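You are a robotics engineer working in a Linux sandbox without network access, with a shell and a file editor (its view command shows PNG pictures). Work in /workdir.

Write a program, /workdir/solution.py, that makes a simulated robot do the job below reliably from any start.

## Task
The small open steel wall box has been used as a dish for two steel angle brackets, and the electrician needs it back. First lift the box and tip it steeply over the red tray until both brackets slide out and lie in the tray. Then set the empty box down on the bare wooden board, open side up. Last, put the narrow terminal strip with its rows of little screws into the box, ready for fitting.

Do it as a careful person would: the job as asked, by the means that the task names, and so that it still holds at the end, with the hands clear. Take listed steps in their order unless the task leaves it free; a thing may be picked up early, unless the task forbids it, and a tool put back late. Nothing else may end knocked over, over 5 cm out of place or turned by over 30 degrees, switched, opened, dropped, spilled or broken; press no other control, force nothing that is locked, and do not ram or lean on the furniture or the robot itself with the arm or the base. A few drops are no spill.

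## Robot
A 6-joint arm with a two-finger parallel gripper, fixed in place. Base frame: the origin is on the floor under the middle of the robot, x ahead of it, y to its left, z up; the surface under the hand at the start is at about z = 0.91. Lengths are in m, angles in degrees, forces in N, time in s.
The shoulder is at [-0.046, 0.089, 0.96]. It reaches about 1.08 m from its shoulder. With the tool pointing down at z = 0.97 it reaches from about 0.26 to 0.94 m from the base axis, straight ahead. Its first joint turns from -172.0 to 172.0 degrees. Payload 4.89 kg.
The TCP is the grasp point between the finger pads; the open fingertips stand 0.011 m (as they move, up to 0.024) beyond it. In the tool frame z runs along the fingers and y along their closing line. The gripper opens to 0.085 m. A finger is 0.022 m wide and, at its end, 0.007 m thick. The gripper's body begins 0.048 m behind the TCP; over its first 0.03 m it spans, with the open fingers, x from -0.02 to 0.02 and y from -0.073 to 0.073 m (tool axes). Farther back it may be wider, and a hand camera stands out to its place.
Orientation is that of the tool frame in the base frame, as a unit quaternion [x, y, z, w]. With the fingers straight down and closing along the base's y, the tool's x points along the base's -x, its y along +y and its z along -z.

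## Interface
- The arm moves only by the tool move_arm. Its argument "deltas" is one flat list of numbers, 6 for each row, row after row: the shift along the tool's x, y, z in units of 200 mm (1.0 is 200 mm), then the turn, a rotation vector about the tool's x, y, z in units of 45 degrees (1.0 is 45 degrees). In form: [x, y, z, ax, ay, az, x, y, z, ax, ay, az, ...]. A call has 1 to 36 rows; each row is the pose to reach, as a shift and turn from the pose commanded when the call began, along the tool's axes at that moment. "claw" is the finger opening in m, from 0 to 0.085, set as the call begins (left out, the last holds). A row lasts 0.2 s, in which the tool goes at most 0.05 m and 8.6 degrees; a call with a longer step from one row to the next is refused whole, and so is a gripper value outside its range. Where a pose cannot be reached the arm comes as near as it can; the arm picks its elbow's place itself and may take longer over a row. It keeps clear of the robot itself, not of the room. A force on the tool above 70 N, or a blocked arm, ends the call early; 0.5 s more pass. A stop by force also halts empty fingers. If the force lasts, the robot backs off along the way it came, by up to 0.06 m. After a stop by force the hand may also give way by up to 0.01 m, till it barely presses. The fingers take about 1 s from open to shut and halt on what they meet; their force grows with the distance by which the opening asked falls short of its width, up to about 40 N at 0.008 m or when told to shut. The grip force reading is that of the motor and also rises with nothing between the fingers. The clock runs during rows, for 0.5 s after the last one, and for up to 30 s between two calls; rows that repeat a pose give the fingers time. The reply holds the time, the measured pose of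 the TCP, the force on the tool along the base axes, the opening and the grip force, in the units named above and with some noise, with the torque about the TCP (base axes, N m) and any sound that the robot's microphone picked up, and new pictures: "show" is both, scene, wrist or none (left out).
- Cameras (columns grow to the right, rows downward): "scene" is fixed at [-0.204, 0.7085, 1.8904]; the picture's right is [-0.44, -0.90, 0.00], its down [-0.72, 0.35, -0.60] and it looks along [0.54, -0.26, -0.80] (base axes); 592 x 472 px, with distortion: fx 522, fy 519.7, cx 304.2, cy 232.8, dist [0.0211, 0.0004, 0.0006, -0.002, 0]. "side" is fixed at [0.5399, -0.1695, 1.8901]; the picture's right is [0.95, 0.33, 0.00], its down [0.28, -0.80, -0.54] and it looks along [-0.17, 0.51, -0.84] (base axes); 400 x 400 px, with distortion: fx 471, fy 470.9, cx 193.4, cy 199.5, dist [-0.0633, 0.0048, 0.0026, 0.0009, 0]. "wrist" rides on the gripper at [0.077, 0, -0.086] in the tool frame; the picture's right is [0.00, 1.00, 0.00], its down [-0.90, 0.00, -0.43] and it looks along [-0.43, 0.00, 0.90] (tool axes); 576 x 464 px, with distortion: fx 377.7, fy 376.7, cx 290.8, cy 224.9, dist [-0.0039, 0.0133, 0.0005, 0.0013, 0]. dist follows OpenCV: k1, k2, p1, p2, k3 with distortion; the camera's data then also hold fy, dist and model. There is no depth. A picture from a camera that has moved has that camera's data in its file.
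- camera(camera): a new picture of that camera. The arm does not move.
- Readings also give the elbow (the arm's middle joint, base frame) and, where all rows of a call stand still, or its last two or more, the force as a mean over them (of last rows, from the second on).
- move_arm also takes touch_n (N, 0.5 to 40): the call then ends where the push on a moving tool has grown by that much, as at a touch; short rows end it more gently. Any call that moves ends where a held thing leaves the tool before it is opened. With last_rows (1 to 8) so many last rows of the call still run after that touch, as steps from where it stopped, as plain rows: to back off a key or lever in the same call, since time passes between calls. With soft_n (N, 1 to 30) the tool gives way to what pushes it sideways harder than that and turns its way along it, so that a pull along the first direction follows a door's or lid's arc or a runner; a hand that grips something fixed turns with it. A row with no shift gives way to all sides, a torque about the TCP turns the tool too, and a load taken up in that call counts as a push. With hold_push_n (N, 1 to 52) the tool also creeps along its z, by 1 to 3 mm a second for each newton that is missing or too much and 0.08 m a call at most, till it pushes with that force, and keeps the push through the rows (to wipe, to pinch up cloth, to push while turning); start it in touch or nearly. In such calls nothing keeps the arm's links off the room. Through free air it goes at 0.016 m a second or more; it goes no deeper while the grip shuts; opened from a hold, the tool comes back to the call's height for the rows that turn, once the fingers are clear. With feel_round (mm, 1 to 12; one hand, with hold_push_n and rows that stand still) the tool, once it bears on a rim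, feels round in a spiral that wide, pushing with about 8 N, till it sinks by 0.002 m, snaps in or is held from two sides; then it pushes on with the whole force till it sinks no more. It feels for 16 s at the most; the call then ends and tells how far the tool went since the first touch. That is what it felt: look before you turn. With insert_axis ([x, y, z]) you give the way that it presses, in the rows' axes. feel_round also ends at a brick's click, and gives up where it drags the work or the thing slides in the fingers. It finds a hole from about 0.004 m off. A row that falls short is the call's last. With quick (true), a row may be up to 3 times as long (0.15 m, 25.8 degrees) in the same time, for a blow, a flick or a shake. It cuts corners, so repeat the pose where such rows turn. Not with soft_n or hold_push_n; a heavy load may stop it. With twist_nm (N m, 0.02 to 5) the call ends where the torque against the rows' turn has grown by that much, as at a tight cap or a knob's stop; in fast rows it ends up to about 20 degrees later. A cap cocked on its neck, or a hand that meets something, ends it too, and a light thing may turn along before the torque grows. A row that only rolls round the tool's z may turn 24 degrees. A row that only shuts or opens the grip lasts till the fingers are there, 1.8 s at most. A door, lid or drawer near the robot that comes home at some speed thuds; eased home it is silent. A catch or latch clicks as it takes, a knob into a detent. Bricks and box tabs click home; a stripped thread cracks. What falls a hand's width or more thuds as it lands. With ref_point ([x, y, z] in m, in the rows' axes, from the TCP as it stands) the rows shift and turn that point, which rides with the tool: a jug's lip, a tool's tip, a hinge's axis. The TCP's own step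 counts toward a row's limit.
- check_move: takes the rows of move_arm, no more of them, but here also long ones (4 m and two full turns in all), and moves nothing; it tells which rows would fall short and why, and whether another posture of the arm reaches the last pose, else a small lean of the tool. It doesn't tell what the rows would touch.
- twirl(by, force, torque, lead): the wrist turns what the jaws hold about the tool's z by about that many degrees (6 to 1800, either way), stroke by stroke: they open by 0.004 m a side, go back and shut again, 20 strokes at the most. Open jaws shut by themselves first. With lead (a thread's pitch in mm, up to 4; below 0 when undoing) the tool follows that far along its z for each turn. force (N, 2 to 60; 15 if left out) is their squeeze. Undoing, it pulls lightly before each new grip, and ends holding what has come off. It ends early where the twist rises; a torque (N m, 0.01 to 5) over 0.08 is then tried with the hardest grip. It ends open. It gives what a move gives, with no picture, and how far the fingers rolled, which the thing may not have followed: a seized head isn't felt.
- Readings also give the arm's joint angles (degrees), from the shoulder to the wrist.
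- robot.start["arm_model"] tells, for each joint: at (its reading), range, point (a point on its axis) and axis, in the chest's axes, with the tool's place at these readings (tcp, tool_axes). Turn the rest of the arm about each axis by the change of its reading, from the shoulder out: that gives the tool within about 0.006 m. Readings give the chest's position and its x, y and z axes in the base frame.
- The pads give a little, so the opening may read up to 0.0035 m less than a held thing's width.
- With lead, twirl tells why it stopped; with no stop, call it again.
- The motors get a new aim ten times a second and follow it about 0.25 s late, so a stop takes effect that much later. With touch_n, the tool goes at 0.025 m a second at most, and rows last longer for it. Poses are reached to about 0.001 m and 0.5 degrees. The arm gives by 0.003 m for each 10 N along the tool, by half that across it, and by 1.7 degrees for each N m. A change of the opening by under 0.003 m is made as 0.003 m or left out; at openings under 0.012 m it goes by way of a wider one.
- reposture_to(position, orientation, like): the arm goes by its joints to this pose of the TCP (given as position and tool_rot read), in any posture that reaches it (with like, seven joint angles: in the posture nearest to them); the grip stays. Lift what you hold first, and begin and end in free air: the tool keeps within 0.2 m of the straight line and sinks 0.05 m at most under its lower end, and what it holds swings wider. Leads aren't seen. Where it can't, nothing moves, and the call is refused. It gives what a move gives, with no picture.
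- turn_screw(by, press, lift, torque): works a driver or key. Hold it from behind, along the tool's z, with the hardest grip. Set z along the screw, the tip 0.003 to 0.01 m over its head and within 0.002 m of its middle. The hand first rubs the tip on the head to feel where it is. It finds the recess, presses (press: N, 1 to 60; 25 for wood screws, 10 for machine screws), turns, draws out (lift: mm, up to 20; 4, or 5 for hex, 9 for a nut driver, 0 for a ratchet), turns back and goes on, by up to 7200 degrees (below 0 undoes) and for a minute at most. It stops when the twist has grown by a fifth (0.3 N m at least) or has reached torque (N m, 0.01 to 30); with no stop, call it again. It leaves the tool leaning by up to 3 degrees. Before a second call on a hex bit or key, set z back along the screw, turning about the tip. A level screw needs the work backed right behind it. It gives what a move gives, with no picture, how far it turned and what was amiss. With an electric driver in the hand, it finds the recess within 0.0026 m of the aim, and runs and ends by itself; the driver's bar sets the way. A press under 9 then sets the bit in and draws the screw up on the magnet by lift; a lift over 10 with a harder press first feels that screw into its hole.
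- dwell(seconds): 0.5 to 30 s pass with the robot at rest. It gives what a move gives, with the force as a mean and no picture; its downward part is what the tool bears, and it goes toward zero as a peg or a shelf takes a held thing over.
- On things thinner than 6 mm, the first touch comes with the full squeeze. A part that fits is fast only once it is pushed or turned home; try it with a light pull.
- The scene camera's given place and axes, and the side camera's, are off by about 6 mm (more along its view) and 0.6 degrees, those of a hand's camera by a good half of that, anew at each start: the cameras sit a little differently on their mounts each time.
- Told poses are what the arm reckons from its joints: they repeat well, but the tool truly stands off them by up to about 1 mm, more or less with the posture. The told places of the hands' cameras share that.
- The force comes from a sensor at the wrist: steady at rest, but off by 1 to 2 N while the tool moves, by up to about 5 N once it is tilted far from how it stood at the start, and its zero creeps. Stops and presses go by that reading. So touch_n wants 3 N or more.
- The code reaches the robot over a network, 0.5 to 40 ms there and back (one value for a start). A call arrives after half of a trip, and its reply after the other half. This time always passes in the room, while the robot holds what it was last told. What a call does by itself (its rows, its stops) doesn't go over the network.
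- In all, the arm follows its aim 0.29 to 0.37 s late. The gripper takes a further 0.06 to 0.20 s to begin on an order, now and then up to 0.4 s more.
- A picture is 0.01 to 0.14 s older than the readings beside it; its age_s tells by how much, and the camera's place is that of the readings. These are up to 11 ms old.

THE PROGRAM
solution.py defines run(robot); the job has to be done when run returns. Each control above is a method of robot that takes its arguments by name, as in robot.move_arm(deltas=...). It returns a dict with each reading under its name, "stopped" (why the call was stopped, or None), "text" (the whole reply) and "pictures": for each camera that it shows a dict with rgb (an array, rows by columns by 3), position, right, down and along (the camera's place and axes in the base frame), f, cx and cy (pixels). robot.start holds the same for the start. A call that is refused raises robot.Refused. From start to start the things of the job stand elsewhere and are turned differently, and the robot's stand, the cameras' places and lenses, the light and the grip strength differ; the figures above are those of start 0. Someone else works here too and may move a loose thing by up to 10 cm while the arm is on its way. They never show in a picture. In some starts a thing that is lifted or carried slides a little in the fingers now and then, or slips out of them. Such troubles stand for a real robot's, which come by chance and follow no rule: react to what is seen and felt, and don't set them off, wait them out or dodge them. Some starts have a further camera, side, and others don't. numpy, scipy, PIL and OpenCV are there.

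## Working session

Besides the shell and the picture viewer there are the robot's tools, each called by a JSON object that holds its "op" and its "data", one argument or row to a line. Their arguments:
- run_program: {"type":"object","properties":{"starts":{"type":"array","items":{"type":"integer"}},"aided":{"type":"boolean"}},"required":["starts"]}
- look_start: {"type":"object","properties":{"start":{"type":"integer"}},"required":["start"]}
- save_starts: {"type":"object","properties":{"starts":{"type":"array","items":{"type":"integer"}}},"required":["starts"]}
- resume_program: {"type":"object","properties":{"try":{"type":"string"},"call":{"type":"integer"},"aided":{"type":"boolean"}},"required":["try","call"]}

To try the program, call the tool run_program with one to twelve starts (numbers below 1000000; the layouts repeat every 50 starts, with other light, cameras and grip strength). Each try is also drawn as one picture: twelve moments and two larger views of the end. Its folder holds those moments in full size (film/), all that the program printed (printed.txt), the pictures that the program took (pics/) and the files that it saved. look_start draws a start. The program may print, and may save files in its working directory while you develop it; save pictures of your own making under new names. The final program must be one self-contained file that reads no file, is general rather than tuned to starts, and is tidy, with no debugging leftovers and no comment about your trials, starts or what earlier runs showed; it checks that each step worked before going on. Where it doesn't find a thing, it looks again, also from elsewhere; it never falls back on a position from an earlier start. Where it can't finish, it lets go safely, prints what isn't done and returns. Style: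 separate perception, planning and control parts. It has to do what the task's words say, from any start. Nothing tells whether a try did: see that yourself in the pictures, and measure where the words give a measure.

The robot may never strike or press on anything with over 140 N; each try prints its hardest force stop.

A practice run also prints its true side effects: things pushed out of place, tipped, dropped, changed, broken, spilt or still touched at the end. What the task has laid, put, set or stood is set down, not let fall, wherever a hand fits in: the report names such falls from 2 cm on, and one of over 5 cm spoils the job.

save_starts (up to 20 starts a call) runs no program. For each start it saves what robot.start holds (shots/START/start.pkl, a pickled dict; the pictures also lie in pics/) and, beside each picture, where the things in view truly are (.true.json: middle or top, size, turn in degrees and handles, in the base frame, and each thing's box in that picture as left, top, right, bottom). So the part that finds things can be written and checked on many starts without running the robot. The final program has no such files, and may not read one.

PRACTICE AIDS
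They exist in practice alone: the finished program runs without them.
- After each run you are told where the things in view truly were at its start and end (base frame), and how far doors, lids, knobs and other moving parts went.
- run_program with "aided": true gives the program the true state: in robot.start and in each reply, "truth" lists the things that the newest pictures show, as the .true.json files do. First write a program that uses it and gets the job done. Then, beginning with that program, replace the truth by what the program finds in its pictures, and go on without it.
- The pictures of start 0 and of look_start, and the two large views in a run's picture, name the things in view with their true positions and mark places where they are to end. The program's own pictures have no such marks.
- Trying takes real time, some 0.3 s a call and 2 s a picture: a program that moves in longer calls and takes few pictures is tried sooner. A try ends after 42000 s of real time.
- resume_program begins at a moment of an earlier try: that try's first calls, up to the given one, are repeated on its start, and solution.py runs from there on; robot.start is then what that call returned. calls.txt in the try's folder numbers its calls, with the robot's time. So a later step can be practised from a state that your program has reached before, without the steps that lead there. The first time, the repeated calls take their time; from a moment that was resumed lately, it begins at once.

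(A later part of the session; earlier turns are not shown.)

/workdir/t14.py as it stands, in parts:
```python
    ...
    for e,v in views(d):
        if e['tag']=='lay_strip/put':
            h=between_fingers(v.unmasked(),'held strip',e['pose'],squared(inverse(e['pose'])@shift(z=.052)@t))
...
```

{"op": "run_program", "data": {
  "starts": [52,58,74,75],
  "aided": true
}}

```text
start 52: the program ran to its end; ended at 1428 s after 461 calls; force stops 0; side effects: none; picture: runs/021_start52/film.png
truly, at the start (base frame, m): double back box middle [0.45, 0.492, 0.926], turned 45.0 degrees; odds tray middle [0.494, 0.829, 0.94], turned 160.0 degrees; angle bracket middle [0.429, 0.471, 0.934], turned 45.0 degrees; angle bracket middle [0.471, 0.513, 0.934], turned 45.0 degrees; bare skirting sample middle [0.721, 0.664, 0.919], turned 26.0 degrees; terminal strip middle [0.568, 0.409, 0.918], turned -80.0 degrees
truly, at the end (base frame, m): double back box middle [0.723, 0.667, 0.944], turned 26.0 degrees; odds tray middle [0.492, 0.826, 0.94], turned 160.0 degrees; angle bracket middle [0.457, 0.839, 0.934], turned 38.0 degrees; angle bracket middle [0.497, 0.838, 0.934], turned 65.0 degrees; bare skirting sample middle [0.721, 0.664, 0.919], turned 26.0 degrees; terminal strip middle [0.696, 0.643, 0.958], turned 21.0 degrees; tin of flux middle [0.683, 0.457, 0.932], turned 45.0 degrees; far top drawer middle [0.533, 0.651, 0.759], slid to 0.0 (shut 0.0, open 0.42)
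truly, parts that move: far top drawer slides from 0 (shut) to 420 (open) mm: 0 at the start, 0 to 0 on the way, 0 at the end; oven mode dial turns from 0 (shut) to 270 (open) degrees: 0 at the start, 0 to 0 on the way, 0 at the end; far middle drawer slides from 0 (shut) to 420 (open) mm: 0 at the start, 0 to 0 on the way, 0 at the end
Setback while trying to lay the strip in the box: the strip slipped out of the fingers.
Setback while trying to lay the strip in the box: the strip slipped out of the fingers.
fell [-0.133 -0.091 -0.01 ] yaw 53 tilt 180
Setback while trying to lay the strip in the box: the strip slipped out of the fingers.
fell [-0.036 -0.01   0.03 ] yaw -5 tilt 157
Setback while trying to lay the strip in the box: the strip slipped out of the fingers.
Setback while trying to lay the strip in the box: the fingers did not get hold of the strip.
Setback while trying to lay the strip in the box: the fingers did not get hold of the strip.
Setback while trying to lay the strip in the box: the fingers did not get hold of the strip.
Setback while trying to lay the strip in the box: the fingers did not get hold of the strip.
Setback while trying to lay the strip in the box: the fingers did not get hold of the strip.
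Setback while trying to lay the strip in the box: the fingers did not get hold of the strip.
Setback while trying to lay the strip in the box: the fingers did not get hold of the strip.
Setback while trying to lay the strip in the box: the fingers did not get hold of the strip.
Not done: lay the strip in the box; make sure of the brackets in the tray

start 58: the program ran to its end; ended at 305 s after 168 calls; force stops 0; side effects: none; picture: runs/021_start58/film.png
truly, at the start (base frame, m): double back box middle [0.428, -0.314, 0.926], turned -45.0 degrees; odds tray middle [0.692, -0.379, 0.94], turned 128.0 degrees; angle bracket middle [0.407, -0.293, 0.934], turned -45.0 degrees; angle bracket middle [0.449, -0.336, 0.934], turned -45.0 degrees; bare skirting sample middle [0.571, -0.64, 0.919], turned 46.0 degrees; terminal strip middle [0.282, -0.373, 0.918], turned -113.0 degrees; tin of flux middle [0.393, -0.548, 0.932], turned -45.0 degrees
truly, at the end (base frame, m): double back box middle [0.563, -0.63, 0.944], turned -117.0 degrees; odds tray middle [0.692, -0.379, 0.94], turned 127.0 degrees; angle bracket middle [0.614, -0.351, 0.934], turned 168.0 degrees; angle bracket middle [0.697, -0.347, 0.915], turned -17.0 degrees; bare skirting sample middle [0.571, -0.64, 0.919], turned 46.0 degrees; terminal strip middle [0.565, -0.629, 0.94], turned -117.0 degrees; far top drawer middle [0.509, -0.32, 0.759], slid to 0.0 (shut 0.0, open 0.42); tin of flux middle [0.393, -0.548, 0.932], turned -45.0 degrees
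truly, parts that move: far top drawer slides from 0 (shut) to 420 (open) mm: 0 at the start, 0 to 0 on the way, 0 at the end; far middle drawer slides from 0 (shut) to 420 (open) mm: 0 at the start, 0 to 0 on the way, 0 at the end
fell [ 0.043 -0.076 -0.01 ] yaw -1 tilt 0
Setback while trying to lay the strip in the box: the strip slipped out of the fingers.
Setback while trying to lay the strip in the box: the fingers did not get hold of the strip.
fell [-0.014 -0.094 -0.008] yaw 20 tilt 105
Setback while trying to lay the strip in the box: the strip slipped out of the fingers.
fell [-0.147 -0.04  -0.01 ] yaw -41 tilt 0
Setback while trying to lay the strip in the box: the strip slipped out of the fingers.

start 74: the program ran to its end; ended at 362 s after 163 calls; force stops 0; side effects: none; picture: runs/021_start74/film.png
truly, at the start (base frame, m): double back box middle [0.527, 0.569, 0.926], turned 45.0 degrees; odds tray middle [0.435, 0.866, 0.94], turned -1.0 degrees; angle bracket middle [0.506, 0.548, 0.934], turned 45.0 degrees; angle bracket middle [0.548, 0.59, 0.934], turned 45.0 degrees; bare skirting sample middle [0.64, 0.671, 0.919], turned -34.0 degrees; terminal strip middle [0.6, 0.511, 0.918], turned -136.0 degrees
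truly, at the end (base frame, m): double back box middle [0.635, 0.673, 0.944], turned -34.0 degrees; odds tray middle [0.435, 0.866, 0.94], turned -1.0 degrees; angle bracket middle [0.441, 0.867, 0.936], turned 143.0 degrees; angle bracket middle [0.418, 0.871, 0.934], turned -164.0 degrees; bare skirting sample middle [0.64, 0.671, 0.919], turned -34.0 degrees; terminal strip middle [0.634, 0.674, 0.94], turned -34.0 degrees
truly, parts that move: far middle drawer slides from 0 (shut) to 420 (open) mm: 0 at the start, 0 to 0 on the way, 0 at the end; oven mode dial turns from 0 (shut) to 270 (open) degrees: 0 at the start, 0 to 0 on the way, 0 at the end
Setback while trying to lay the strip in the box: the strip slipped out of the fingers.
Setback while trying to lay the strip in the box: the strip slipped out of the fingers.
fell [ 0.048 -0.089 -0.01 ] yaw -35 tilt 180
Setback while trying to lay the strip in the box: the strip slipped out of the fingers.
fell [ 0.008 -0.086 -0.01 ] yaw -37 tilt 180
Setback while trying to lay the strip in the box: the strip slipped out of the fingers.

start 75: the program ran to its end; ended at 863 s after 336 calls; force stops 0; side effects: none; picture: runs/021_start75/film.png
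truly, at the start (base frame, m): double back box middle [0.545, 0.487, 0.926], turned 45.0 degrees; odds tray middle [0.384, 0.721, 0.94], turned 17.0 degrees; angle bracket middle [0.524, 0.466, 0.934], turned 45.0 degrees; angle bracket middle [0.566, 0.508, 0.934], turned 45.0 degrees; bare skirting sample middle [0.693, 0.802, 0.919], turned -85.0 degrees; terminal strip middle [0.666, 0.41, 0.918], turned -54.0 degrees
truly, at the end (base frame, m): double back box middle [0.695, 0.803, 0.944], turned 95.0 degrees; odds tray middle [0.384, 0.719, 0.94], turned 17.0 degrees; angle bracket middle [0.335, 0.65, 0.934], turned 23.0 degrees; angle bracket middle [0.359, 0.719, 0.915], turned 127.0 degrees; bare skirting sample middle [0.693, 0.802, 0.919], turned -85.0 degrees; terminal strip middle [0.548, 0.688, 0.92], turned -77.0 degrees; far top drawer middle [0.533, 0.651, 0.759], slid to 0.0 (shut 0.0, open 0.42); tin of flux middle [0.779, 0.452, 0.932], turned 45.0 degrees
truly, parts that move: far top drawer slides from 0 (shut) to 420 (open) mm: 0 at the start, 0 to 0 on the way, 0 at the end; far middle drawer slides from 0 (shut) to 420 (open) mm: 0 at the start, 0 to 0 on the way, 0 at the end
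fell [-0.077  0.109 -0.008] yaw 24 tilt 105
Setback while trying to lay the strip in the box: the strip slipped out of the fingers.
fell [-0.102  0.157 -0.008] yaw 8 tilt 105
Setback while trying to lay the strip in the box: the strip slipped out of the fingers.
Setback while trying to lay the strip in the box: the fingers did not get hold of the strip.
Setback while trying to lay the strip in the box: the fingers did not get hold of the strip.
Setback while trying to lay the strip in the box: the fingers did not get hold of the strip.
Setback while trying to lay the strip in the box: the fingers did not get hold of the strip.
Setback while trying to lay the strip in the box: the fingers did not get hold of the strip.
Setback while trying to lay the strip in the box: the fingers did not get hold of the strip.
Setback while trying to lay the strip in the box: the fingers did not get hold of the strip.
Setback while trying to lay the strip in the box: the fingers did not get hold of the strip.
Setback while trying to lay the strip in the box: the fingers did not get hold of the strip.
Not done: lay the strip in the box; make sure of the brackets in the tray
```

```bash
cd /workdir; show(){ sed -n '/lay_strip/,$p' runs/021_start$1/trace.txt | grep -v "picture$" | sed 's/lay_strip\///; s/cpu=[0-9]* //; s/locate\/inspect\/look_at/insp/; s/ F=\[[^]]*\]//' | grep -v "insp.* t=" | awk -v n=$2 '/^#[0-9]+ lay_strip t=.*claw/{c++} c>=n' | cut -c1-130 | head -$3; }; echo 75; show 75 2 22; echo 58; show 58 1 20; echo 52; show 52 2 26
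```

```text
75
#86 lay_strip t=141.4 p=[0.6587, 0.7456, 1.0228] op=0.04 {'claw': 0.04}  
#87 lay_strip t=142.6 p=[0.6587, 0.7456, 1.0228] op=0.04   
     find strip no
     find strip rough [0.5513 0.6887 0.91  ] yaw 101.9 tilt 0.0
     find strip no
     find strip rough no
     find strip [0.5486 0.6871 0.91  ] yaw 103.1 tilt 0.0
#99 pick t=190.9 p=[0.529, 0.6571, 1.0229] op=0.0448 {'claw': 0.044}  
#101 pick/go t=193.8 p=[0.5571, 0.6496, 0.9868] op=0.0448   
     find strip [0.5513 0.682  0.92  ] yaw 101.4 tilt 12.1
#104 pick/go t=205.4 p=[0.5572, 0.6503, 1.0041] op=0.0448   
     find strip no
     confirm strip False
     find strip [0.5499 0.6868 0.91  ] yaw 101.4 tilt 0.0
#110 pick t=225.1 p=[0.5147, 0.6305, 1.063] op=0.0448 {'claw': 0.044}  
#112 pick/go t=227.9 p=[0.5577, 0.649, 0.9856] op=0.0448   
     find strip [0.5507 0.6828 0.9168] yaw 100.6 tilt 8.2
#115 pick/go t=241.5 p=[0.5572, 0.6487, 0.9985] op=0.0448   
     find strip no
     confirm strip False
     find strip [0.5498 0.6868 0.91  ] yaw 101.3 tilt 0.0
#121 pick t=261.4 p=[0.5131, 0.6317, 1.0603] op=0.0448 {'claw': 0.044}  
58
#70 lay_strip t=122.3 p=[0.4742, -0.6305, 1.0241] op=0.0399 {'claw': 0.04}  
#71 lay_strip t=123.6 p=[0.4742, -0.6305, 1.024] op=0.0399   
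     find strip [ 0.4768 -0.6344  0.91  ] yaw -118.3 tilt 0.0
#77 pick t=136.7 p=[0.457, -0.5719, 1.0535] op=0.0293 {'claw': 0.029}  
#79 pick/go t=141.3 p=[0.4725, -0.5953, 1.0154] op=0.0293   
#80 pick/go t=145.7 p=[0.4827, -0.6142, 0.9871] op=0.0293   
     find strip [ 0.4758 -0.6329  0.91  ] yaw -118.1 tilt 0.0
#82 pick/close_on t=149.2 p=[0.4828, -0.6127, 0.9368] op=0.0289 {'touch_n': 4.0}  
     in_hand strip [5.9, -1.1, -9.7, 11.7]
#84 pick/close_on t=151.9 p=[0.4818, -0.6127, 0.9872] op=0.0293   
#86 pick/go t=154.8 p=[0.4818, -0.6127, 0.987] op=0.0293   
     find strip [ 0.4759 -0.6326  0.91  ] yaw -118.6 tilt 0.0
#88 pick/close_on t=158.3 p=[0.4826, -0.6116, 0.9362] op=0.0293 {'touch_n': 4.0}  
     in_hand strip [1.6, -2.1, -14.3, 10.7]
#90 pick/close_on t=160.9 p=[0.4826, -0.612, 0.987] op=0.0293   
#92 pick/go t=163.7 p=[0.4826, -0.612, 0.9868] op=0.0293   
     find strip [ 0.476  -0.6328  0.91  ] yaw -118.3 tilt 0.0
#94 pick/close_on t=167.2 p=[0.4819, -0.613, 0.9368] op=0.0293 {'touch_n': 4.0}  
     in_hand strip [5.2, -2.4, -11.8, 12.3]
#96 pick/close_on t=169.8 p=[0.4827, -0.612, 0.987] op=0.0293   
52
#118 lay_strip t=233.0 p=[0.6804, 0.6309, 1.0115] op=0.04 {'claw': 0.04}  
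#119 lay_strip t=234.2 p=[0.6804, 0.6309, 1.0115] op=0.04   
     find strip [0.6932 0.6428 0.9419] yaw 21.4 tilt 16.9
#125 pick t=251.7 p=[0.6232, 0.6037, 1.0739] op=0.0288 {'claw': 0.029}  
#127 pick/go t=253.0 p=[0.6791, 0.6375, 1.0259] op=0.0288   
     find strip no
     confirm strip False
     find strip [0.693  0.6426 0.9427] yaw 21.6 tilt 17.8
#133 pick t=283.0 p=[0.6349, 0.615, 1.0846] op=0.0291 {'claw': 0.029}  
#135 pick/go t=284.3 p=[0.6797, 0.637, 1.026] op=0.0291   
     find strip no
     confirm strip False
     find strip [0.6931 0.6424 0.9429] yaw 21.7 tilt 18.1
#141 pick t=312.1 p=[0.6355, 0.6148, 1.0856] op=0.0296 {'claw': 0.029}  
#143 pick/go t=313.4 p=[0.6792, 0.6369, 1.0267] op=0.0296   
     find strip no
     confirm strip False
     find strip [0.6932 0.6426 0.9426] yaw 21.5 tilt 17.7
#149 pick t=342.5 p=[0.6357, 0.6159, 1.0859] op=0.0291 {'claw': 0.029}  
#151 pick/go t=344.0 p=[0.6797, 0.6366, 1.0258] op=0.0291   
     find strip no
     confirm strip False
     find strip [0.6932 0.6423 0.9428] yaw 21.6 tilt 18.0
#157 pick t=372.9 p=[0.6357, 0.6159, 1.086] op=0.0291 {'claw': 0.029}  
#159 pick/go t=374.3 p=[0.6799, 0.6364, 1.0266] op=0.0291   
     find strip no
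```

```bash
cd /workdir && ls && cat build.sh && wc -l src/*.py && cat src/1_geometry.py
```

```text
aidjob.py
build.sh
cal.py
cal2.py
common.py
data.py
devtail.py
droptail.py
droptail2.py
exp1.py
exp2.py
exp3.py
explib.py
fake.py
judge.py
kin.py
lib.py
log.json
mont.py
mounts.pkl
mounts2.pkl
ortho.py
pics
ptest.py
rl.py
runs
shots
solution.py
src
start0
sub.py
t1.py
t10.py
t11.py
t12.py
t13.py
t14.py
t15.py
t16.py
t17.py
t18.py
t19.py
t2.py
t20.py
t21.py
t3.py
t4.py
t5.py
t6.py
t7.py
t8.py
t9.py
tab.py
tplan.py
v
#!/bin/sh
cd /workdir; cat src/1_geometry.py src/2_perception.py src/3_planning.py src/4_control.py src/5_job.py > solution.py
[ "$1" = final ] || cat devtail.py >> solution.py
python -c "import ast;ast.parse(open('solution.py').read())"
  227 src/1_geometry.py
  433 src/2_perception.py
  304 src/3_planning.py
  122 src/4_control.py
  296 src/5_job.py
 1382 total
"""Tip the brackets out of the wall box into the tray, stand the box on the board and lay the strip in it.

Poses are 4 x 4 matrices in the base frame, lengths are in m and angles in degrees. A thing's frame lies in the
middle of its underside, with x along its length. The parts are geometry, perception, planning, control and the job.
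"""
import collections
import contextlib
import itertools

import cv2
import numpy as np
from scipy.optimize import least_squares
from scipy.spatial.transform import Rotation

# ======================================================================================================================
# Geometry
# ======================================================================================================================

COUNTER = 0.91
SIZE = {
    "box": np.array([0.132, 0.072, 0.033]),
    "tray": np.array([0.260, 0.180, 0.060]),
    "board": np.array([0.160, 0.100, 0.018]),
    "strip": np.array([0.096, 0.020, 0.016]),
    "tin": np.array([0.064, 0.064, 0.045]),
}
FLOOR = 0.003  # thickness of the box's and the tray's bottom
WIDE_OPEN = 0.085
X, Y, Z = 0, 1, 2


def turn(axis, angle):
    """Turn about a coordinate axis; angle may be an array."""
    angle = np.radians(angle)
    pose = np.tile(np.eye(4), np.shape(angle) + (1, 1))
    i, j = (axis + 1) % 3, (axis + 2) % 3
    pose[..., i, i] = pose[..., j, j] = np.cos(angle)
    pose[..., j, i] = np.sin(angle)
    pose[..., i, j] = -np.sin(angle)
    return pose


def shift(x=0.0, y=0.0, z=0.0):
    """Translation; the arguments may be arrays."""
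    offset = np.stack(np.broadcast_arrays(x, y, z), -1)
    pose = np.tile(np.eye(4), offset.shape[:-1] + (1, 1))
    pose[..., :3, 3] = offset
    return pose


def standing(x, y, z, yaw):
    return shift(x, y, z) @ turn(Z, yaw)


def leaning(lean):
    """Hand that points down and leans toward x, with its camera in front."""
    return turn(Y, -lean) @ turn(X, 180.0)


def inverse(pose):
    return np.linalg.inv(pose)


def apply(pose, points):
    """Points (n, 3) carried by one pose or many: (..., n, 3)."""
    return points @ np.swapaxes(pose[..., :3, :3], -1, -2) + pose[..., None, :3, 3]


def yaw_of(pose):
    return np.degrees(np.arctan2(pose[..., 1, 0], pose[..., 0, 0]))


def tilt_of(pose):
    return np.degrees(np.arccos(np.clip(pose[..., 2, 2], -1, 1)))


def bearing(point):
    return np.degrees(np.arctan2(point[..., 1], point[..., 0]))


def wrap(angle, period=360.0):
    return (angle + period / 2) % period - period / 2


def outward(pose, origin):
    """The pose of a symmetric thing, turned end for end if need be so that its x points away from origin."""
    return pose if pose[:2, 0] @ (pose[:2, 3] - origin[:2]) >= 0 else pose @ turn(Z, 180.0)


def apart(a, b):
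    """Distance and angle between poses."""
    trace = np.sum(a[..., :3, :3] * b[..., :3, :3], (-1, -2))
    return np.linalg.norm(a[..., :3, 3] - b[..., :3, 3], axis=-1), np.degrees(np.arccos(np.clip((trace - 1) / 2, -1, 1)))


def grid(*axes):
    """All combinations of the given values, as one flat array for each axis."""
    return [a.ravel().astype(float) for a in np.meshgrid(*axes, indexing="ij")]


def rectangle(length, width, height=0.0):
    """Corners of a centred rectangle, anticlockwise."""
    return np.array([(i * length / 2, j * width / 2, height) for i, j in ((1, -1), (1, 1), (-1, 1), (-1, -1))])


def corners(name):
    length, width, height = SIZE[name]
    return np.vstack([rectangle(length, width), rectangle(length, width, height)])


def along_ring(ring, step):
    """Evenly spaced points round a closed polygon."""
    sides = zip(ring, np.roll(ring, -1, 0))
    return np.vstack([np.linspace(a, b, int(np.linalg.norm(b - a) / step) + 1, endpoint=False) for a, b in sides])


def lies_within(inner, outer, name, margin=0.0):
    """Whether the origin of pose inner is over the footprint of the named thing at pose outer."""
    offset = (inverse(outer) @ inner)[..., :2, 3]
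    return np.all(np.abs(offset) <= SIZE[name][:2] / 2 - margin, -1)


def fingertip(opening):
    """How far the fingertips stand beyond the TCP."""
    return 0.024 - 0.013 * (opening / WIDE_OPEN) ** 2


def hand_balls(opening):
    """The gripper and its camera as rows of (x, y, z, radius) in the tool frame."""
    pad, tip = opening / 2, fingertip(opening)
    finger = [(x, pad + 0.0035, tip - z, 0.0037) for x in (-0.0078, 0, 0.0078) for z in np.arange(0.003, 0.036, 0.006)]
    finger += [(0, pad + 0.006, tip - z, 0.0065) for z in np.arange(0.014, 0.044, 0.007)]
    finger += [(x, pad + y, tip - 0.048, 0.0075) for x in (-0.006, 0.006) for y in (0.004, 0.015, 0.026)]
    finger += [(0, pad / 2 + 0.038, -0.058, 0.015), (0, 0.05, -0.08, 0.016), (0, 0.022, -0.072, 0.023)]
    body = [(0, 0, -0.072, 0.023), (0.082, 0, -0.097, 0.024), (0.05, 0, -0.11, 0.012)]
    body += [(0, 0, -z, 0.042) for z in (0.105, 0.135, 0.165, 0.195)]
    return np.vstack([finger, np.array(finger) * (1, -1, 1, 1), body])


class Arm:
    """Kinematics of the arm, elbow up.

    A posture is (swivel, reach, rise, pitch, swing, roll): the first joint, the first wrist joint's place in the
    arm's plane, the pitch of the link behind it and the last two joints. Straight lines between postures stay in reach.
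    """

    FLANGE = np.array([[-1.0, 0, 0, 0], [0, 0, 1, 0], [0, 1, 0, 0], [0, 0, 0, 1]])

    def __init__(self, start):
        model = start["arm_model"]
        used = [i for i, (low, high) in enumerate(model["range"]) if high > low]
        point, axis = np.array(model["point"])[used], np.array(model["axis"])[used]
        self.base = np.array(start["chest position"]) + point[0]
        self.upper = np.linalg.norm(np.cross(point[2] - point[1], axis[1]))
        self.fore = np.linalg.norm(np.cross(point[3] - point[2], axis[1]))
        self.side = (point[4] - point[0]) @ axis[1]
        self.knee = abs((point[5] - point[4]) @ axis[4])
        self.hand = abs((model["tcp"] - point[4]) @ axis[5])
        self.limits = np.array(model["range"])[used] + np.outer([3, 3, 3, 3, 3, 1], [1, -1])
        self.limits[0] = -112, 85  # keeps the arm in front of its own stand
        self.limits[2] = 9, 154  # neither stretched nor folded against the stand
        self.limits[4] = 20, 160  # away from the stretched wrist

    def posture(self, pose):
        wrist = pose[..., :3, 3] - self.hand * pose[..., :3, 2] - self.base
        out = np.sqrt(np.maximum(np.sum(wrist[..., :2] ** 2, -1) - self.side ** 2, 1e-9))
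        swivel = bearing(wrist) - np.degrees(np.arctan2(self.side, out))
        local = turn(Z, -swivel) @ pose
        swing = np.degrees(np.arccos(np.clip(local[..., 1, 2], -1, 1)))
        pitch = np.arctan2(-local[..., 0, 2], -local[..., 2, 2])
        rest = turn(X, swing) @ turn(Y, -np.degrees(pitch)) @ local @ self.FLANGE
        roll = np.degrees(np.arctan2(rest[..., 0, 2], rest[..., 0, 0]))
        reach, rise = out - self.knee * np.cos(pitch), wrist[..., 2] + self.knee * np.sin(pitch)
        return np.stack([swivel, reach, rise, np.degrees(pitch), swing, roll], -1)

    def _frames(self, posture):
        swivel, reach, rise, pitch, swing, roll = np.moveaxis(posture, -1, 0)
        plane = standing(*self.base, swivel)
        wrist = plane @ shift(reach, self.side, rise) @ turn(Y, pitch)
        tool = wrist @ shift(self.knee) @ turn(X, -swing) @ turn(Y, roll) @ self.FLANGE @ shift(z=self.hand)
        return plane, wrist, tool

    def pose(self, posture):
        return self._frames(posture)[2]

    def joints(self, posture):
        swivel, reach, rise, pitch, swing, roll = np.moveaxis(posture, -1, 0)
        cosine = (reach ** 2 + rise ** 2 - self.upper ** 2 - self.fore ** 2) / (2 * self.upper * self.fore)
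        elbow = np.arccos(np.clip(cosine, -1, 1))
        shoulder = np.arctan2(reach, rise) - np.arctan2(self.fore * np.sin(elbow), self.upper + self.fore * np.cos(elbow))
        shoulder, elbow = np.degrees(shoulder), np.degrees(elbow)
        return np.stack([swivel, shoulder, elbow, shoulder + elbow - pitch, swing, roll], -1)

    def reaches(self, pose):
        joints = self.joints(self.posture(pose))
        return np.all((joints >= self.limits[:, 0]) & (joints <= self.limits[:, 1]), -1)

    def eased(self, pose):
        """The pose, rolled by the few degrees that keep the last joint off its stop."""
        posture = self.posture(pose)
        posture[..., 5] = np.clip(posture[..., 5], self.limits[5, 0] + 0.2, self.limits[5, 1] - 0.2)
        return self.pose(posture)

    def link_balls(self, pose):
        """Centres (..., n, 3) and radii of balls that cover the links between shoulder and gripper."""
        posture = self.posture(pose)
        plane, wrist, _ = self._frames(posture)
        joints = self.joints(posture)
        upper = plane @ turn(Y, joints[..., 1])
        fore = upper @ shift(z=self.upper) @ turn(Y, joints[..., 2])
        parts = [
            (upper, np.linspace((0, self.side, 0.6 * self.upper), (0, self.side, self.upper), 4), 0.055),
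            (fore, np.linspace((0, 0.02, 0), (0, self.side + 0.015, 0), 4), 0.062),
            (fore, np.linspace((0, 0.007, 0.05), (0, 0.007, self.fore), 9), 0.046),
            (wrist, np.linspace((0, -self.side - 0.01, 0), (0, 0, 0), 5), 0.046),
            (wrist, np.linspace((-0.012, 0, 0), (self.knee + 0.012, 0, 0), 4), 0.046),
        ]
        centres = np.concatenate([apply(frame, points) for frame, points, _ in parts], -2)
        return centres, np.concatenate([np.full(len(points), radius) for _, points, radius in parts])


class Failure(Exception):
    """A step that could not be done; weight tells how much of the robot's patience that uses up."""

    weight = 2
```

```bash
cd /workdir && sed -n 1,420p src/2_perception.py
```

```text
# ======================================================================================================================
# Perception
# ======================================================================================================================

FALLEN_LOOKS = {"strip": ("strip's left", "strip's right", "strip's back")}
LEAST_MATCH = {"tray": 0.55, "board": 0.6, "tin": 0.62, "box": 0.7, "held box": 0.45, "strip": 0.7, "held strip": 0.7}
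LEAST_MATCH |= {look: 0.88 for look in FALLEN_LOOKS["strip"]} | {"held " + look: 0.83 for look in FALLEN_LOOKS["strip"]}
SURE_MATCH = 0.93  # beyond which no other way for a fallen thing to lie is tried
LEAST_SHARE = {"tray": 0.65, "board": 0.65, "tin": 0.75, "box": 0.65, "strip": 0.95}  # in sight, to fix a pose
ROUGH_SHARE = {"tray": 0.4, "board": 0.5, "tin": 0.75, "box": 0.5, "strip": 0.55}  # in sight, to know where to look
BEARERS = (("box", FLOOR), ("board", SIZE["board"][2]), ("tray", FLOOR))  # and how high over their feet they bear
PLAN_GRAIN = 0.0015
TURRETS = (np.arange(10) - 4.5) * 0.00952  # the places of the strip's screws along it

Sighting = collections.namedtuple("Sighting", "look pose match share")  # share: how much of it is in sight


class View:
    """A picture with its camera. Reads brightness and colour at points in space; what is hidden reads as NaN."""

    def __init__(self, picture, mount_error=0.0):
        self.picture = picture
        self.axes = np.array([picture["right"], picture["down"], picture["along"]])
        self.position = np.array(picture["position"]) + mount_error
        self.focal = np.array([picture["f"], picture.get("fy", picture["f"])])
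        self.centre = np.array([picture["cx"], picture["cy"]])
        self.hidden = np.zeros(picture["rgb"].shape[:2], np.uint8)
        self._layers = {}

    def project(self, points):
        local = (points - self.position) @ self.axes.T
        x, y = np.clip(np.moveaxis(local[..., :2] / np.maximum(local[..., 2:], 1e-3), -1, 0), -1.5, 1.5)
        k1, k2, p1, p2, k3 = self.picture.get("dist", np.zeros(5))
        r2 = x * x + y * y
        radial = 1 + r2 * (k1 + r2 * (k2 + r2 * k3))
        bent = x * radial + 2 * p1 * x * y + p2 * (r2 + 2 * x * x), y * radial + p1 * (r2 + 2 * y * y) + 2 * p2 * x * y
        return (np.stack(bent, -1) * self.focal + self.centre).astype(np.float32)

    def pixels_per_metre(self, point):
        return self.focal[0] / max((point - self.position) @ self.axes[2], 0.02)

    def gaze(self, height):
        """Where the optical axis meets the level plane at that height."""
        return self.position + self.axes[2] * (height - self.position[2]) / min(self.axes[2, 2], -0.2)

    def hide(self, points):
        """Marks the outline of these points as hidden."""
        cv2.fillConvexPoly(self.hidden, cv2.convexHull(self.project(points).round().astype(np.int32)), 1)
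        self._layers.clear()

    def unmasked(self):
        return View(self.picture, self.position - self.picture["position"])

    def _layer(self, channel, blur):
        blur = round(max(blur, 0.5) * 2) / 2
        if (channel, blur) not in self._layers:
            rgb = cv2.GaussianBlur(self.picture["rgb"].astype(np.float32), (0, 0), blur) + 6
            red, green, blue = cv2.split(rgb)
            ratio = {"light": red + green + blue, "red": red / green, "yellow": green / blue}[channel]
            self._layers[channel, blur] = np.where(self.hidden, np.float32("nan"), np.log(ratio))
        return self._layers[channel, blur]

    def read(self, channel, points, blur):
        """The channel's logarithm at points (m, n, 3), blurred by about so many metres."""
        layer = self._layer(channel, blur * min(self.pixels_per_metre(points.mean((0, 1))), 4000))
        return cv2.remap(layer, self.project(points), None, cv2.INTER_LINEAR, borderValue=float("nan"))


class Pattern:
    """What a thing looks like: pairs of nearby points in its frame, the first higher in a channel than the second.

    The pairs come in groups, such as the sides of an outline. In the groups given as edges either point may be the
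    higher. grain is the size of the smallest detail.
    """

    UNSEEN = 0.5  # what a hidden pair counts, between a match (1) and a blank (0)

    def __init__(self, groups, channel, contrast, grain, edges=()):
        self.high, self.low = (np.vstack([group[i] for group in (*groups, *edges)]) for i in (0, 1))
        self.group = np.concatenate([np.full(len(group[0]), i) for i, group in enumerate((*groups, *edges))])
        self.unsigned = self.group >= len(groups)
        self.channel, self.contrast, self.grain = channel, contrast, grain

    def _differences(self, view, poses, blur):
        values = view.read(self.channel, apply(poses, np.vstack([self.high, self.low])), blur * self.grain)
        differences = np.subtract(*np.split(values, 2, -1)) / self.contrast
        return np.where(self.unsigned, np.abs(differences), differences)

    def match(self, view, pose):
        """How well the pairs in sight match, giving the worst group half the weight, and the share in sight."""
        match = np.tanh(self._differences(view, pose[None], 0.25)[0])
        seen = np.isfinite(match)
        groups = [match[seen & (self.group == i)] for i in range(self.group.max() + 1)]
        means = [values.mean() for values in groups if len(values) >= 3]
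        return ((match[seen].mean() + min(means)) / 2 if means else 0.0), seen.mean()

    def _scores(self, view, poses, blur):
        differences = self._differences(view, poses, blur)
        return np.nan_to_num(np.tanh(differences) + 0.05 * np.clip(differences, -8, 8), nan=self.UNSEEN).mean(-1)

    def fit(self, view, pose_of, steps, counts):
        """The best matching parameters of pose_of: a grid of so many steps each way, then a cloud of tries that shrinks."""
        tries = np.column_stack(grid(*[np.arange(-count, count + 1) for count in counts])) * steps
        best = tries[np.argmax(self._scores(view, pose_of(*tries.T), 0.5))]
        random, spread = np.random.default_rng(0), np.diag(np.square(steps))
        for i in range(5 * len(steps) - 5):
            offsets = random.multivariate_normal(0 * best, spread, 50 * len(steps))
            scores = self._scores(view, pose_of(*(best + offsets).T), 0.5 if i < 3 else 0.25)
            good = offsets[np.argsort(-scores)[:len(offsets) // 8]]
            best, spread = best + good.mean(0), 0.3 * spread + 0.7 * good.T @ good / len(good)
        return best

    def guesses(self, view, level, centre, extent, count):
        """Likely poses on a level plane, from a plan view of the square round centre."""
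        axis = np.arange(-extent, extent, self.grain)
        x, y = np.meshgrid(centre[0] + axis, centre[1] + axis)
        plan = view.read(self.channel, np.dstack([x, y, np.full_like(x, level + self.high[:, 2].max())]), 0.3 * self.grain)
        seen = np.isfinite(plan).astype(np.float32)
        plan = np.nan_to_num(plan)
        surround = cv2.GaussianBlur(plan, (0, 0), 1.5) / (cv2.GaussianBlur(seen, (0, 0), 1.5) + 1e-6)
        relief = np.tanh(4 * (plan - surround) / self.contrast) * seen
        half = int(np.linalg.norm(self.low[:, :2], axis=1).max() / self.grain) + 4
        yaws = np.linspace(0, 180, int(1.4 * half), endpoint=False)
        votes = np.array([cv2.filter2D(relief, -1, self._stencil(yaw, half), borderType=cv2.BORDER_CONSTANT) for yaw in yaws])
        best = votes.max(0)
        rows, columns = np.nonzero(best == cv2.dilate(best, np.ones((7, 7))))
        peaks = sorted(zip(rows, columns), key=lambda at: -best[at])[:count]
        return [standing(x[at], y[at], level, yaws[np.argmax(votes[:, at[0], at[1]])]) for at in peaks]

    def _stencil(self, yaw, half):
        stencil = np.zeros((2 * half + 1, 2 * half + 1), np.float32)
        for points, sign in ((self.high, 1), (self.low, -1)):
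            column, row = (apply(turn(Z, yaw), points)[:, :2] / self.grain + half).round().astype(int).T
            np.add.at(stencil, (row, column), sign)
        return stencil


def outline(size, high, low, corner, eye=None, taper=0.0):
    """Pairs across the four top edges of a block, at these distances outside them; the ends of the edges are left out.

    With the camera's place eye, a side that faces it is taken at its foot, which gives the block's silhouette.
    taper is how far the foot stands in from the top.
    """
    groups = []
    for axis, side in itertools.product((0, 1), (-1, 1)):
        faces = eye is not None and side * eye[axis] > size[axis] / 2 + taper * (eye[2] / size[2] - 1)
        half = np.array(size[:2]) / 2 - faces * taper
        points = np.zeros((14 if axis else 10, 3))
        points[:, 1 - axis] = np.linspace(-1, 1, len(points)) * (half[1 - axis] - corner)
        points[:, axis] = side * half[axis]
        points[:, 2] = 0 if faces else size[2]
        groups.append([points + side * offset * np.eye(3)[axis] for offset in (high, low)])
    return groups


def screw_rows(depth):
    """Pairs from the bright turrets of the strip's 2 x 10 screws to their dark middles, so far down.

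    They are grouped along its length, and those that point along it form a group too, which plain lines do not match.
    """
    groups = []
    for angles, parts in (((45, 135, 225, 315), 5), ((0, 180), 1)):
        x, y, angle = grid(TURRETS, (-0.005, 0.005), np.radians(angles))
        middles = np.column_stack([x, y, np.full_like(x, SIZE["strip"][2])])
        turrets = middles + 0.00256 * np.column_stack([np.cos(angle), np.sin(angle), 0 * angle])
        groups += zip(np.split(turrets, parts), np.split(middles - (0, 0, depth), parts))
    return groups


def comb(side, roll):
    """Pairs for the strip rolled onto one side or the other: from its turrets and its bar to the gaps between them."""
    length, width, height = SIZE["strip"]
    lying = turn(Z, 90.0 * (1 - side)) @ shift(z=0.0105) @ turn(X, roll) @ shift(z=-height / 2)
    x, way = grid(TURRETS, (-0.5, 0.5))
    turrets = np.column_stack(np.broadcast_arrays(x, 0.0075, 0.0125))
    gaps = turrets + np.outer(way, (TURRETS[1] - TURRETS[0], 0, 0))
    groups = list(zip(np.split(turrets, 4), np.split(gaps, 4)))
    groups.append(between_points(gaps[1], gaps[-2], 9, (0, 0.0025, -0.008), (0, 0, -0.002)))
    end = between_points((length / 2, width / 2, 0.002), (length / 2, width / 2, 0.006), 4, (-0.002, 0, 0), (0.002, 0, 0))
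    groups.append(merged(end, mirrored(end, X)))
    return [[apply(lying, points) for points in group] for group in groups]


def between_points(a, b, count, high, low):
    """Pairs along the line from a to b, shifted by the vectors high and low."""
    points = np.linspace(a, b, count)
    return points + high, points + low


def mirrored(group, axis):
    return [points * (1 - 2 * np.eye(3)[axis]) for points in group]


def merged(*groups):
    return [np.vstack(points) for points in zip(*groups)]


def box_marks():
    """Pairs for the box: its bright rim over dark walls, and the bright lug at each end."""
    length, width, height = SIZE["box"]
    end, side, lug = length / 2, width / 2, height - 0.002
    along = between_points((0.004 - end, side, height), (end - 0.004, side, height), 20, (0, -0.0007, 0), (0, -0.0035, 0))
    half = merged(
        between_points((end, 0.009, height), (end, side - 0.005, height), 6, (-0.0007, 0, 0), (-0.0035, 0, 0)),
        between_points((end - 0.007, 0.006, lug), (end - 0.004, 0.006, lug), 2, (0, -0.002, 0), (0, 0.002, 0)),
        between_points((end - 0.009, 0.001, lug), (end - 0.009, 0.004, lug), 2, (0.002, 0, 0), (-0.002, 0, 0)),
    )
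    across = merged(half, mirrored(half, Y))
    return [along, mirrored(along, Y), across, mirrored(across, X)]


def finger_edges():
    """Pairs in the tool frame from the background to the dark pads of the wide open fingers."""
    pad, tip, inward = WIDE_OPEN / 2, fingertip(WIDE_OPEN), np.array([0, -0.0008, 0])
    edges = [
        between_points((-0.011, pad, tip - 0.005), (-0.011, pad, tip - 0.03), 10, inward, -inward),
        between_points((-0.006, pad, tip), (0.006, pad, tip), 8, inward, -inward),
        between_points((0.011, pad, tip - 0.0033), (0.011, pad + 0.005, tip - 0.0033), 5, (0, 0, 0.001), (0, 0, -0.001)),
    ]
    return [merged(*edges), mirrored(merged(*edges), Y)]


def finger_blocks(opening):
    """Corner points, in the tool frame, of convex blocks that cover what the hand's camera sees of the gripper."""
    pad, tip = opening / 2, fingertip(opening)
    finger = np.column_stack(grid((-0.012, 0.012), (pad - 0.001, pad + 0.011), (tip, tip - 0.04)))
    finger = np.vstack([finger, (0.008, pad + 0.017, tip - 0.008), (0.012, pad + 0.017, tip - 0.04)])
    knuckle = np.column_stack(grid((-0.018, 0.014), (pad - 0.001, 0.085), (tip - 0.036, -0.06)))
    return [block * (1, side, 1) for block in (finger, knuckle) for side in (-1, 1)]


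def mount_error(picture, tool):
    """How far the hand's camera sits from its told place, in the tool frame, and how well the fingers matched."""
    pattern, view = Pattern(finger_edges(), "light", 0.3, 0.001), View(picture)

    def pose_of(x, y, z):
        return tool @ shift(-x, -y, -z)

    error = pattern.fit(view, pose_of, np.full(3, 0.0012), (9, 9, 9))
    return error, pattern.match(view, pose_of(*error))[0]


def pattern_of(look, eye=None):
    """The pattern for one look of a thing. eye is the camera's place in the thing's frame, if known."""
    if look == "tray":
        return Pattern(outline(SIZE["tray"], -0.001, 0.007, 0.025, eye, 0.006), "red", 0.4, 0.005)
    if look == "board":
        return Pattern(outline(SIZE["board"], -0.004, 0.002, 0.01, eye), "yellow", 0.1, 0.003)
    if look == "tin":  # the yellow label on its lid
        return Pattern(outline((0.042, 0.019, SIZE["tin"][2]), -0.0015, 0.002, 0.003), "yellow", 0.15, 0.002)
    if look == "box":
        return Pattern(box_marks(), "light", 0.15, 0.002)
    if look == "held box":  # its near end is seen edge-on and is left out
        return Pattern(box_marks()[:3], "light", 0.15, 0.001, outline(SIZE["box"], -0.0003, 0.0003, 0.006)[1:])
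    if look == "strip":
        return Pattern(screw_rows(0.0005), "light", 0.15, 0.0012)
    if look == "held strip":  # near enough to see down into the turrets
        return Pattern(screw_rows(0.003), "light", 0.25, 0.0012)
    if look == "strip's back":
        return Pattern(outline(SIZE["strip"], -0.0025, 0.0012, 0.003, eye), "light", 0.12, 0.0012)
    if look == "held strip's back":  # the hand's shadow leaves it lighter or darker than what is behind it
        return Pattern([], "light", 0.12, 0.001, outline(SIZE["strip"], -0.0012, 0.0008, 0.003))
    side = 1 if look.endswith("strip's left") else -1
    if look.startswith("held"):
        return Pattern([], "light", 0.15, 0.0012, comb(side, 90.0))
    return Pattern(comb(side, 105.0), "light", 0.15, 0.0012)


def refine(view, look, guess):
    """The sighting of a standing thing that fits best near the guess."""
    pattern = pattern_of(look, (inverse(guess) @ [*view.position, 1])[:3])
    step = 0.8 * pattern.grain
    steps = np.array([step, step, np.degrees(step / np.abs(pattern.high[:, 0]).max())])

    def pose_of(x, y, yaw):
        return guess @ standing(x, y, 0.0, yaw)

    pose = pose_of(*pattern.fit(view, pose_of, steps, (max(0.012 // step, 3), 3, 3)))
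    return Sighting(look, pose, *pattern.match(view, pose))


def refine_propped(view, look, guess):
    """The best sighting of the strip with one end on the level of the guess and the other propped up on something."""
    pattern = pattern_of(look)
    sight = view.position - guess[:3, 3]
    across = sight - (sight @ guess[:3, 0]) * guess[:3, 0]

    def pose_of(x, y, yaw, swing):  # swinging toward the camera changes only its length in the picture
        level = guess @ standing(x, y, 0.0, yaw)
        axis = level[..., :3, 0] + np.multiply.outer(np.tan(np.radians(swing)), across / np.linalg.norm(across))
        slope = np.arcsin(axis[..., 2] / np.linalg.norm(axis, axis=-1))
        middle = level[..., :3, 3] + np.multiply.outer(np.abs(np.sin(slope)) * SIZE["strip"][0] / 2, sight / sight[2])
        return standing(*middle.T, bearing(axis)) @ turn(Y, -np.degrees(slope))

    pose = pose_of(*pattern.fit(view, pose_of, np.array([0.0015, 0.002, 1.5, 4.0]), (13, 3, 2, 10)))
    match, share = pattern.match(view, pose)
    return Sighting(look, pose, match - 0.02, share)  # a level strip that fits as well is likelier


def search(view, look, level, centre, extent):
    """The best sighting of a thing standing on the level plane, within the square round centre."""
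    found = [refine(view, look, guess) for guess in pattern_of(look).guesses(view, level, centre, extent, 6)]
    return max(found, key=lambda sighting: sighting.match * min(sighting.share + 0.3, 1))


def best_of(sightings, share):
    """The best sighting among those that match well enough with this share in sight, or None."""
    good = [sighting for sighting in sightings if sighting.match >= LEAST_MATCH[sighting.look] and sighting.share >= share]
    return max(good, key=lambda sighting: sighting.match, default=None)


def is_still_there(view, look, pose):
    """Whether the part of a thing that is in sight agrees with its pose."""
    pattern = pattern_of(look, (inverse(pose) @ [*view.position, 1])[:3])
    match, share = max(pattern.match(view, near) for near in pose @ shift(*grid(*[np.linspace(-0.002, 0.002, 5)] * 2)))
    return match >= LEAST_MATCH[look] and share >= 0.15


def forward(held):
    """A thing's pose in the tool frame, turned end for end if need be so that its x points forward."""
    return held if held[0, 0] + held[2, 0] >= 0 else held @ turn(Z, 180.0)


def squared(held):
    """A thing's pose in the tool frame as parallel pads make it: centred and square to them."""
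    return shift(held[0, 3], 0.0, held[2, 3]) @ turn(Y, np.degrees(np.arctan2(-held[2, 0], held[0, 0]))) @ turn(X, 180.0)


def between_fingers(view, look, tool, held):
    """Sightings of a thing in the hand: near its pose held in the tool frame, and after it has slid and pivoted."""
    pattern = pattern_of(look)

    def pose_of(x, y, z, roll, pitch, yaw):
        return tool @ shift(x, y, z) @ turn(X, roll) @ turn(Y, pitch) @ turn(Z, yaw) @ held

    for counts in ((2, 1, 2, 0, 2, 1), (9, 0, 9, 0, 12, 0)):
        pose = pose_of(*pattern.fit(view, pose_of, np.array([0.0016, 0.0008, 0.0016, 1, 1.5, 1]), counts))
        yield Sighting(look, pose, *pattern.match(view, pose))


def floor_edges(view, pose, length, width, steepness):
    """Plan view of a container's floor, in cells of PLAN_GRAIN, that is true where the shading changes sharply."""
    x, y = np.meshgrid(np.arange(-length / 2, length / 2, PLAN_GRAIN), np.arange(-width / 2, width / 2, PLAN_GRAIN))
    plan = view.read("light", apply(pose, np.dstack([x, y, np.full_like(x, FLOOR)])), 0.8 * PLAN_GRAIN)
    return np.nan_to_num(np.hypot(*np.gradient(plan))) > steepness


def looks_empty(view, box):
    return floor_edges(view, box, 0.1, 0.04, 0.04).mean() < 0.045


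def count_brackets(view, tray):
    """How many brackets can be told apart in the tray; an outline too long for one is two."""
    edges = floor_edges(view, tray, *(SIZE["tray"][:2] - 0.024), 0.075).astype(np.uint8)
    count = 0
    for contour in cv2.findContours(edges, cv2.RETR_EXTERNAL, cv2.CHAIN_APPROX_SIMPLE)[0]:
        if cv2.contourArea(cv2.convexHull(contour)) * PLAN_GRAIN ** 2 > 0.02 ** 2:
            count += 1 + (2 * cv2.minEnclosingCircle(contour)[1] * PLAN_GRAIN > 0.08)
    return count


class Eyes:
    """Keeps the poses of the things, in a dict, up to date from pictures of the hand's camera."""

    def __init__(self, things):
        self.things = things
        self.fallen = set()  # names of the things that may lie any way up
        self.mount_errors = []

    def view(self, picture, tool, opening):
        """The picture with its camera's true place, measured on the wide open fingers, and with the fingers hidden."""
        if opening > WIDE_OPEN - 0.001 and len(self.mount_errors) < 7:
            error, match = mount_error(picture, tool)
            if match > 0.8:
                self.mount_errors.append(error)
        view = View(picture, tool[:3, :3] @ np.median(self.mount_errors or [np.zeros(3)], 0))
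        for block in finger_blocks(opening):
            view.hide(apply(tool, block))
        return view

    def _looks(self, name):
        return (name, *FALLEN_LOOKS.get(name, ())) if name in self.fallen else (name,)

    def in_hand(self, view, name, tool, held):
        """The pose in the tool frame of the named thing, expected at about held, or None."""
        view = view.unmasked()
        best = best_of([s for look in self._looks(name) for s in between_fingers(view, "held " + look, tool, held)], 0.6)
        return inverse(tool) @ best.pose if best else None

    def bearer(self, name, pose):
        """What a thing at this place stands on, and at which height."""
        for below, rise in {"box": BEARERS[1:], "strip": BEARERS}.get(name, ()):
            if below in self.things and lies_within(pose, self.things[below], below):
                return below, self.things[below][2, 3] + rise
        return "counter", COUNTER

    def _on_bearer(self, view, name, look, pose):
        """The sighting of a thing standing on what bears it, near the line of sight through this pose."""
        level, sight = self.bearer(name, pose)[1], pose[:3, 3] - view.position
        sighting = refine(view, look, standing(*pose[:3, 3] + sight * (level - pose[2, 3]) / sight[2], yaw_of(pose)))
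        return sighting if self.bearer(name, sighting.pose)[1] == level else sighting._replace(match=0.0)

    def _sightings(self, view, name, look):
        """Sightings where the thing was, then on the counter and the board; of a fallen strip also at a slant."""
        if name in self.things:
            yield self._on_bearer(view, name, look, self.things[name])
        areas = [(COUNTER, view.gaze(COUNTER), 0.33)]
        if name in ("box", "strip") and "board" in self.things:
            areas.append((COUNTER + SIZE["board"][2], self.things["board"][:3, 3], 0.16))
        seeds = []
        for area in areas:
            seeds.append(search(view, look, *area).pose)
            yield self._on_bearer(view, name, look, seeds[-1])
        if name == "strip" and name in self.fallen:
            box = self.things["box"][:3, 3]
            seeds.append(search(view, look, box[2] + SIZE["box"][2], box, 0.16).pose)
            yield from (refine_propped(view, look, seed) for seed in seeds)

    def find(self, view, name, roughly=False):
        """Looks for a thing where it was, then all over the picture; roughly, a part of it in sight will do."""
```

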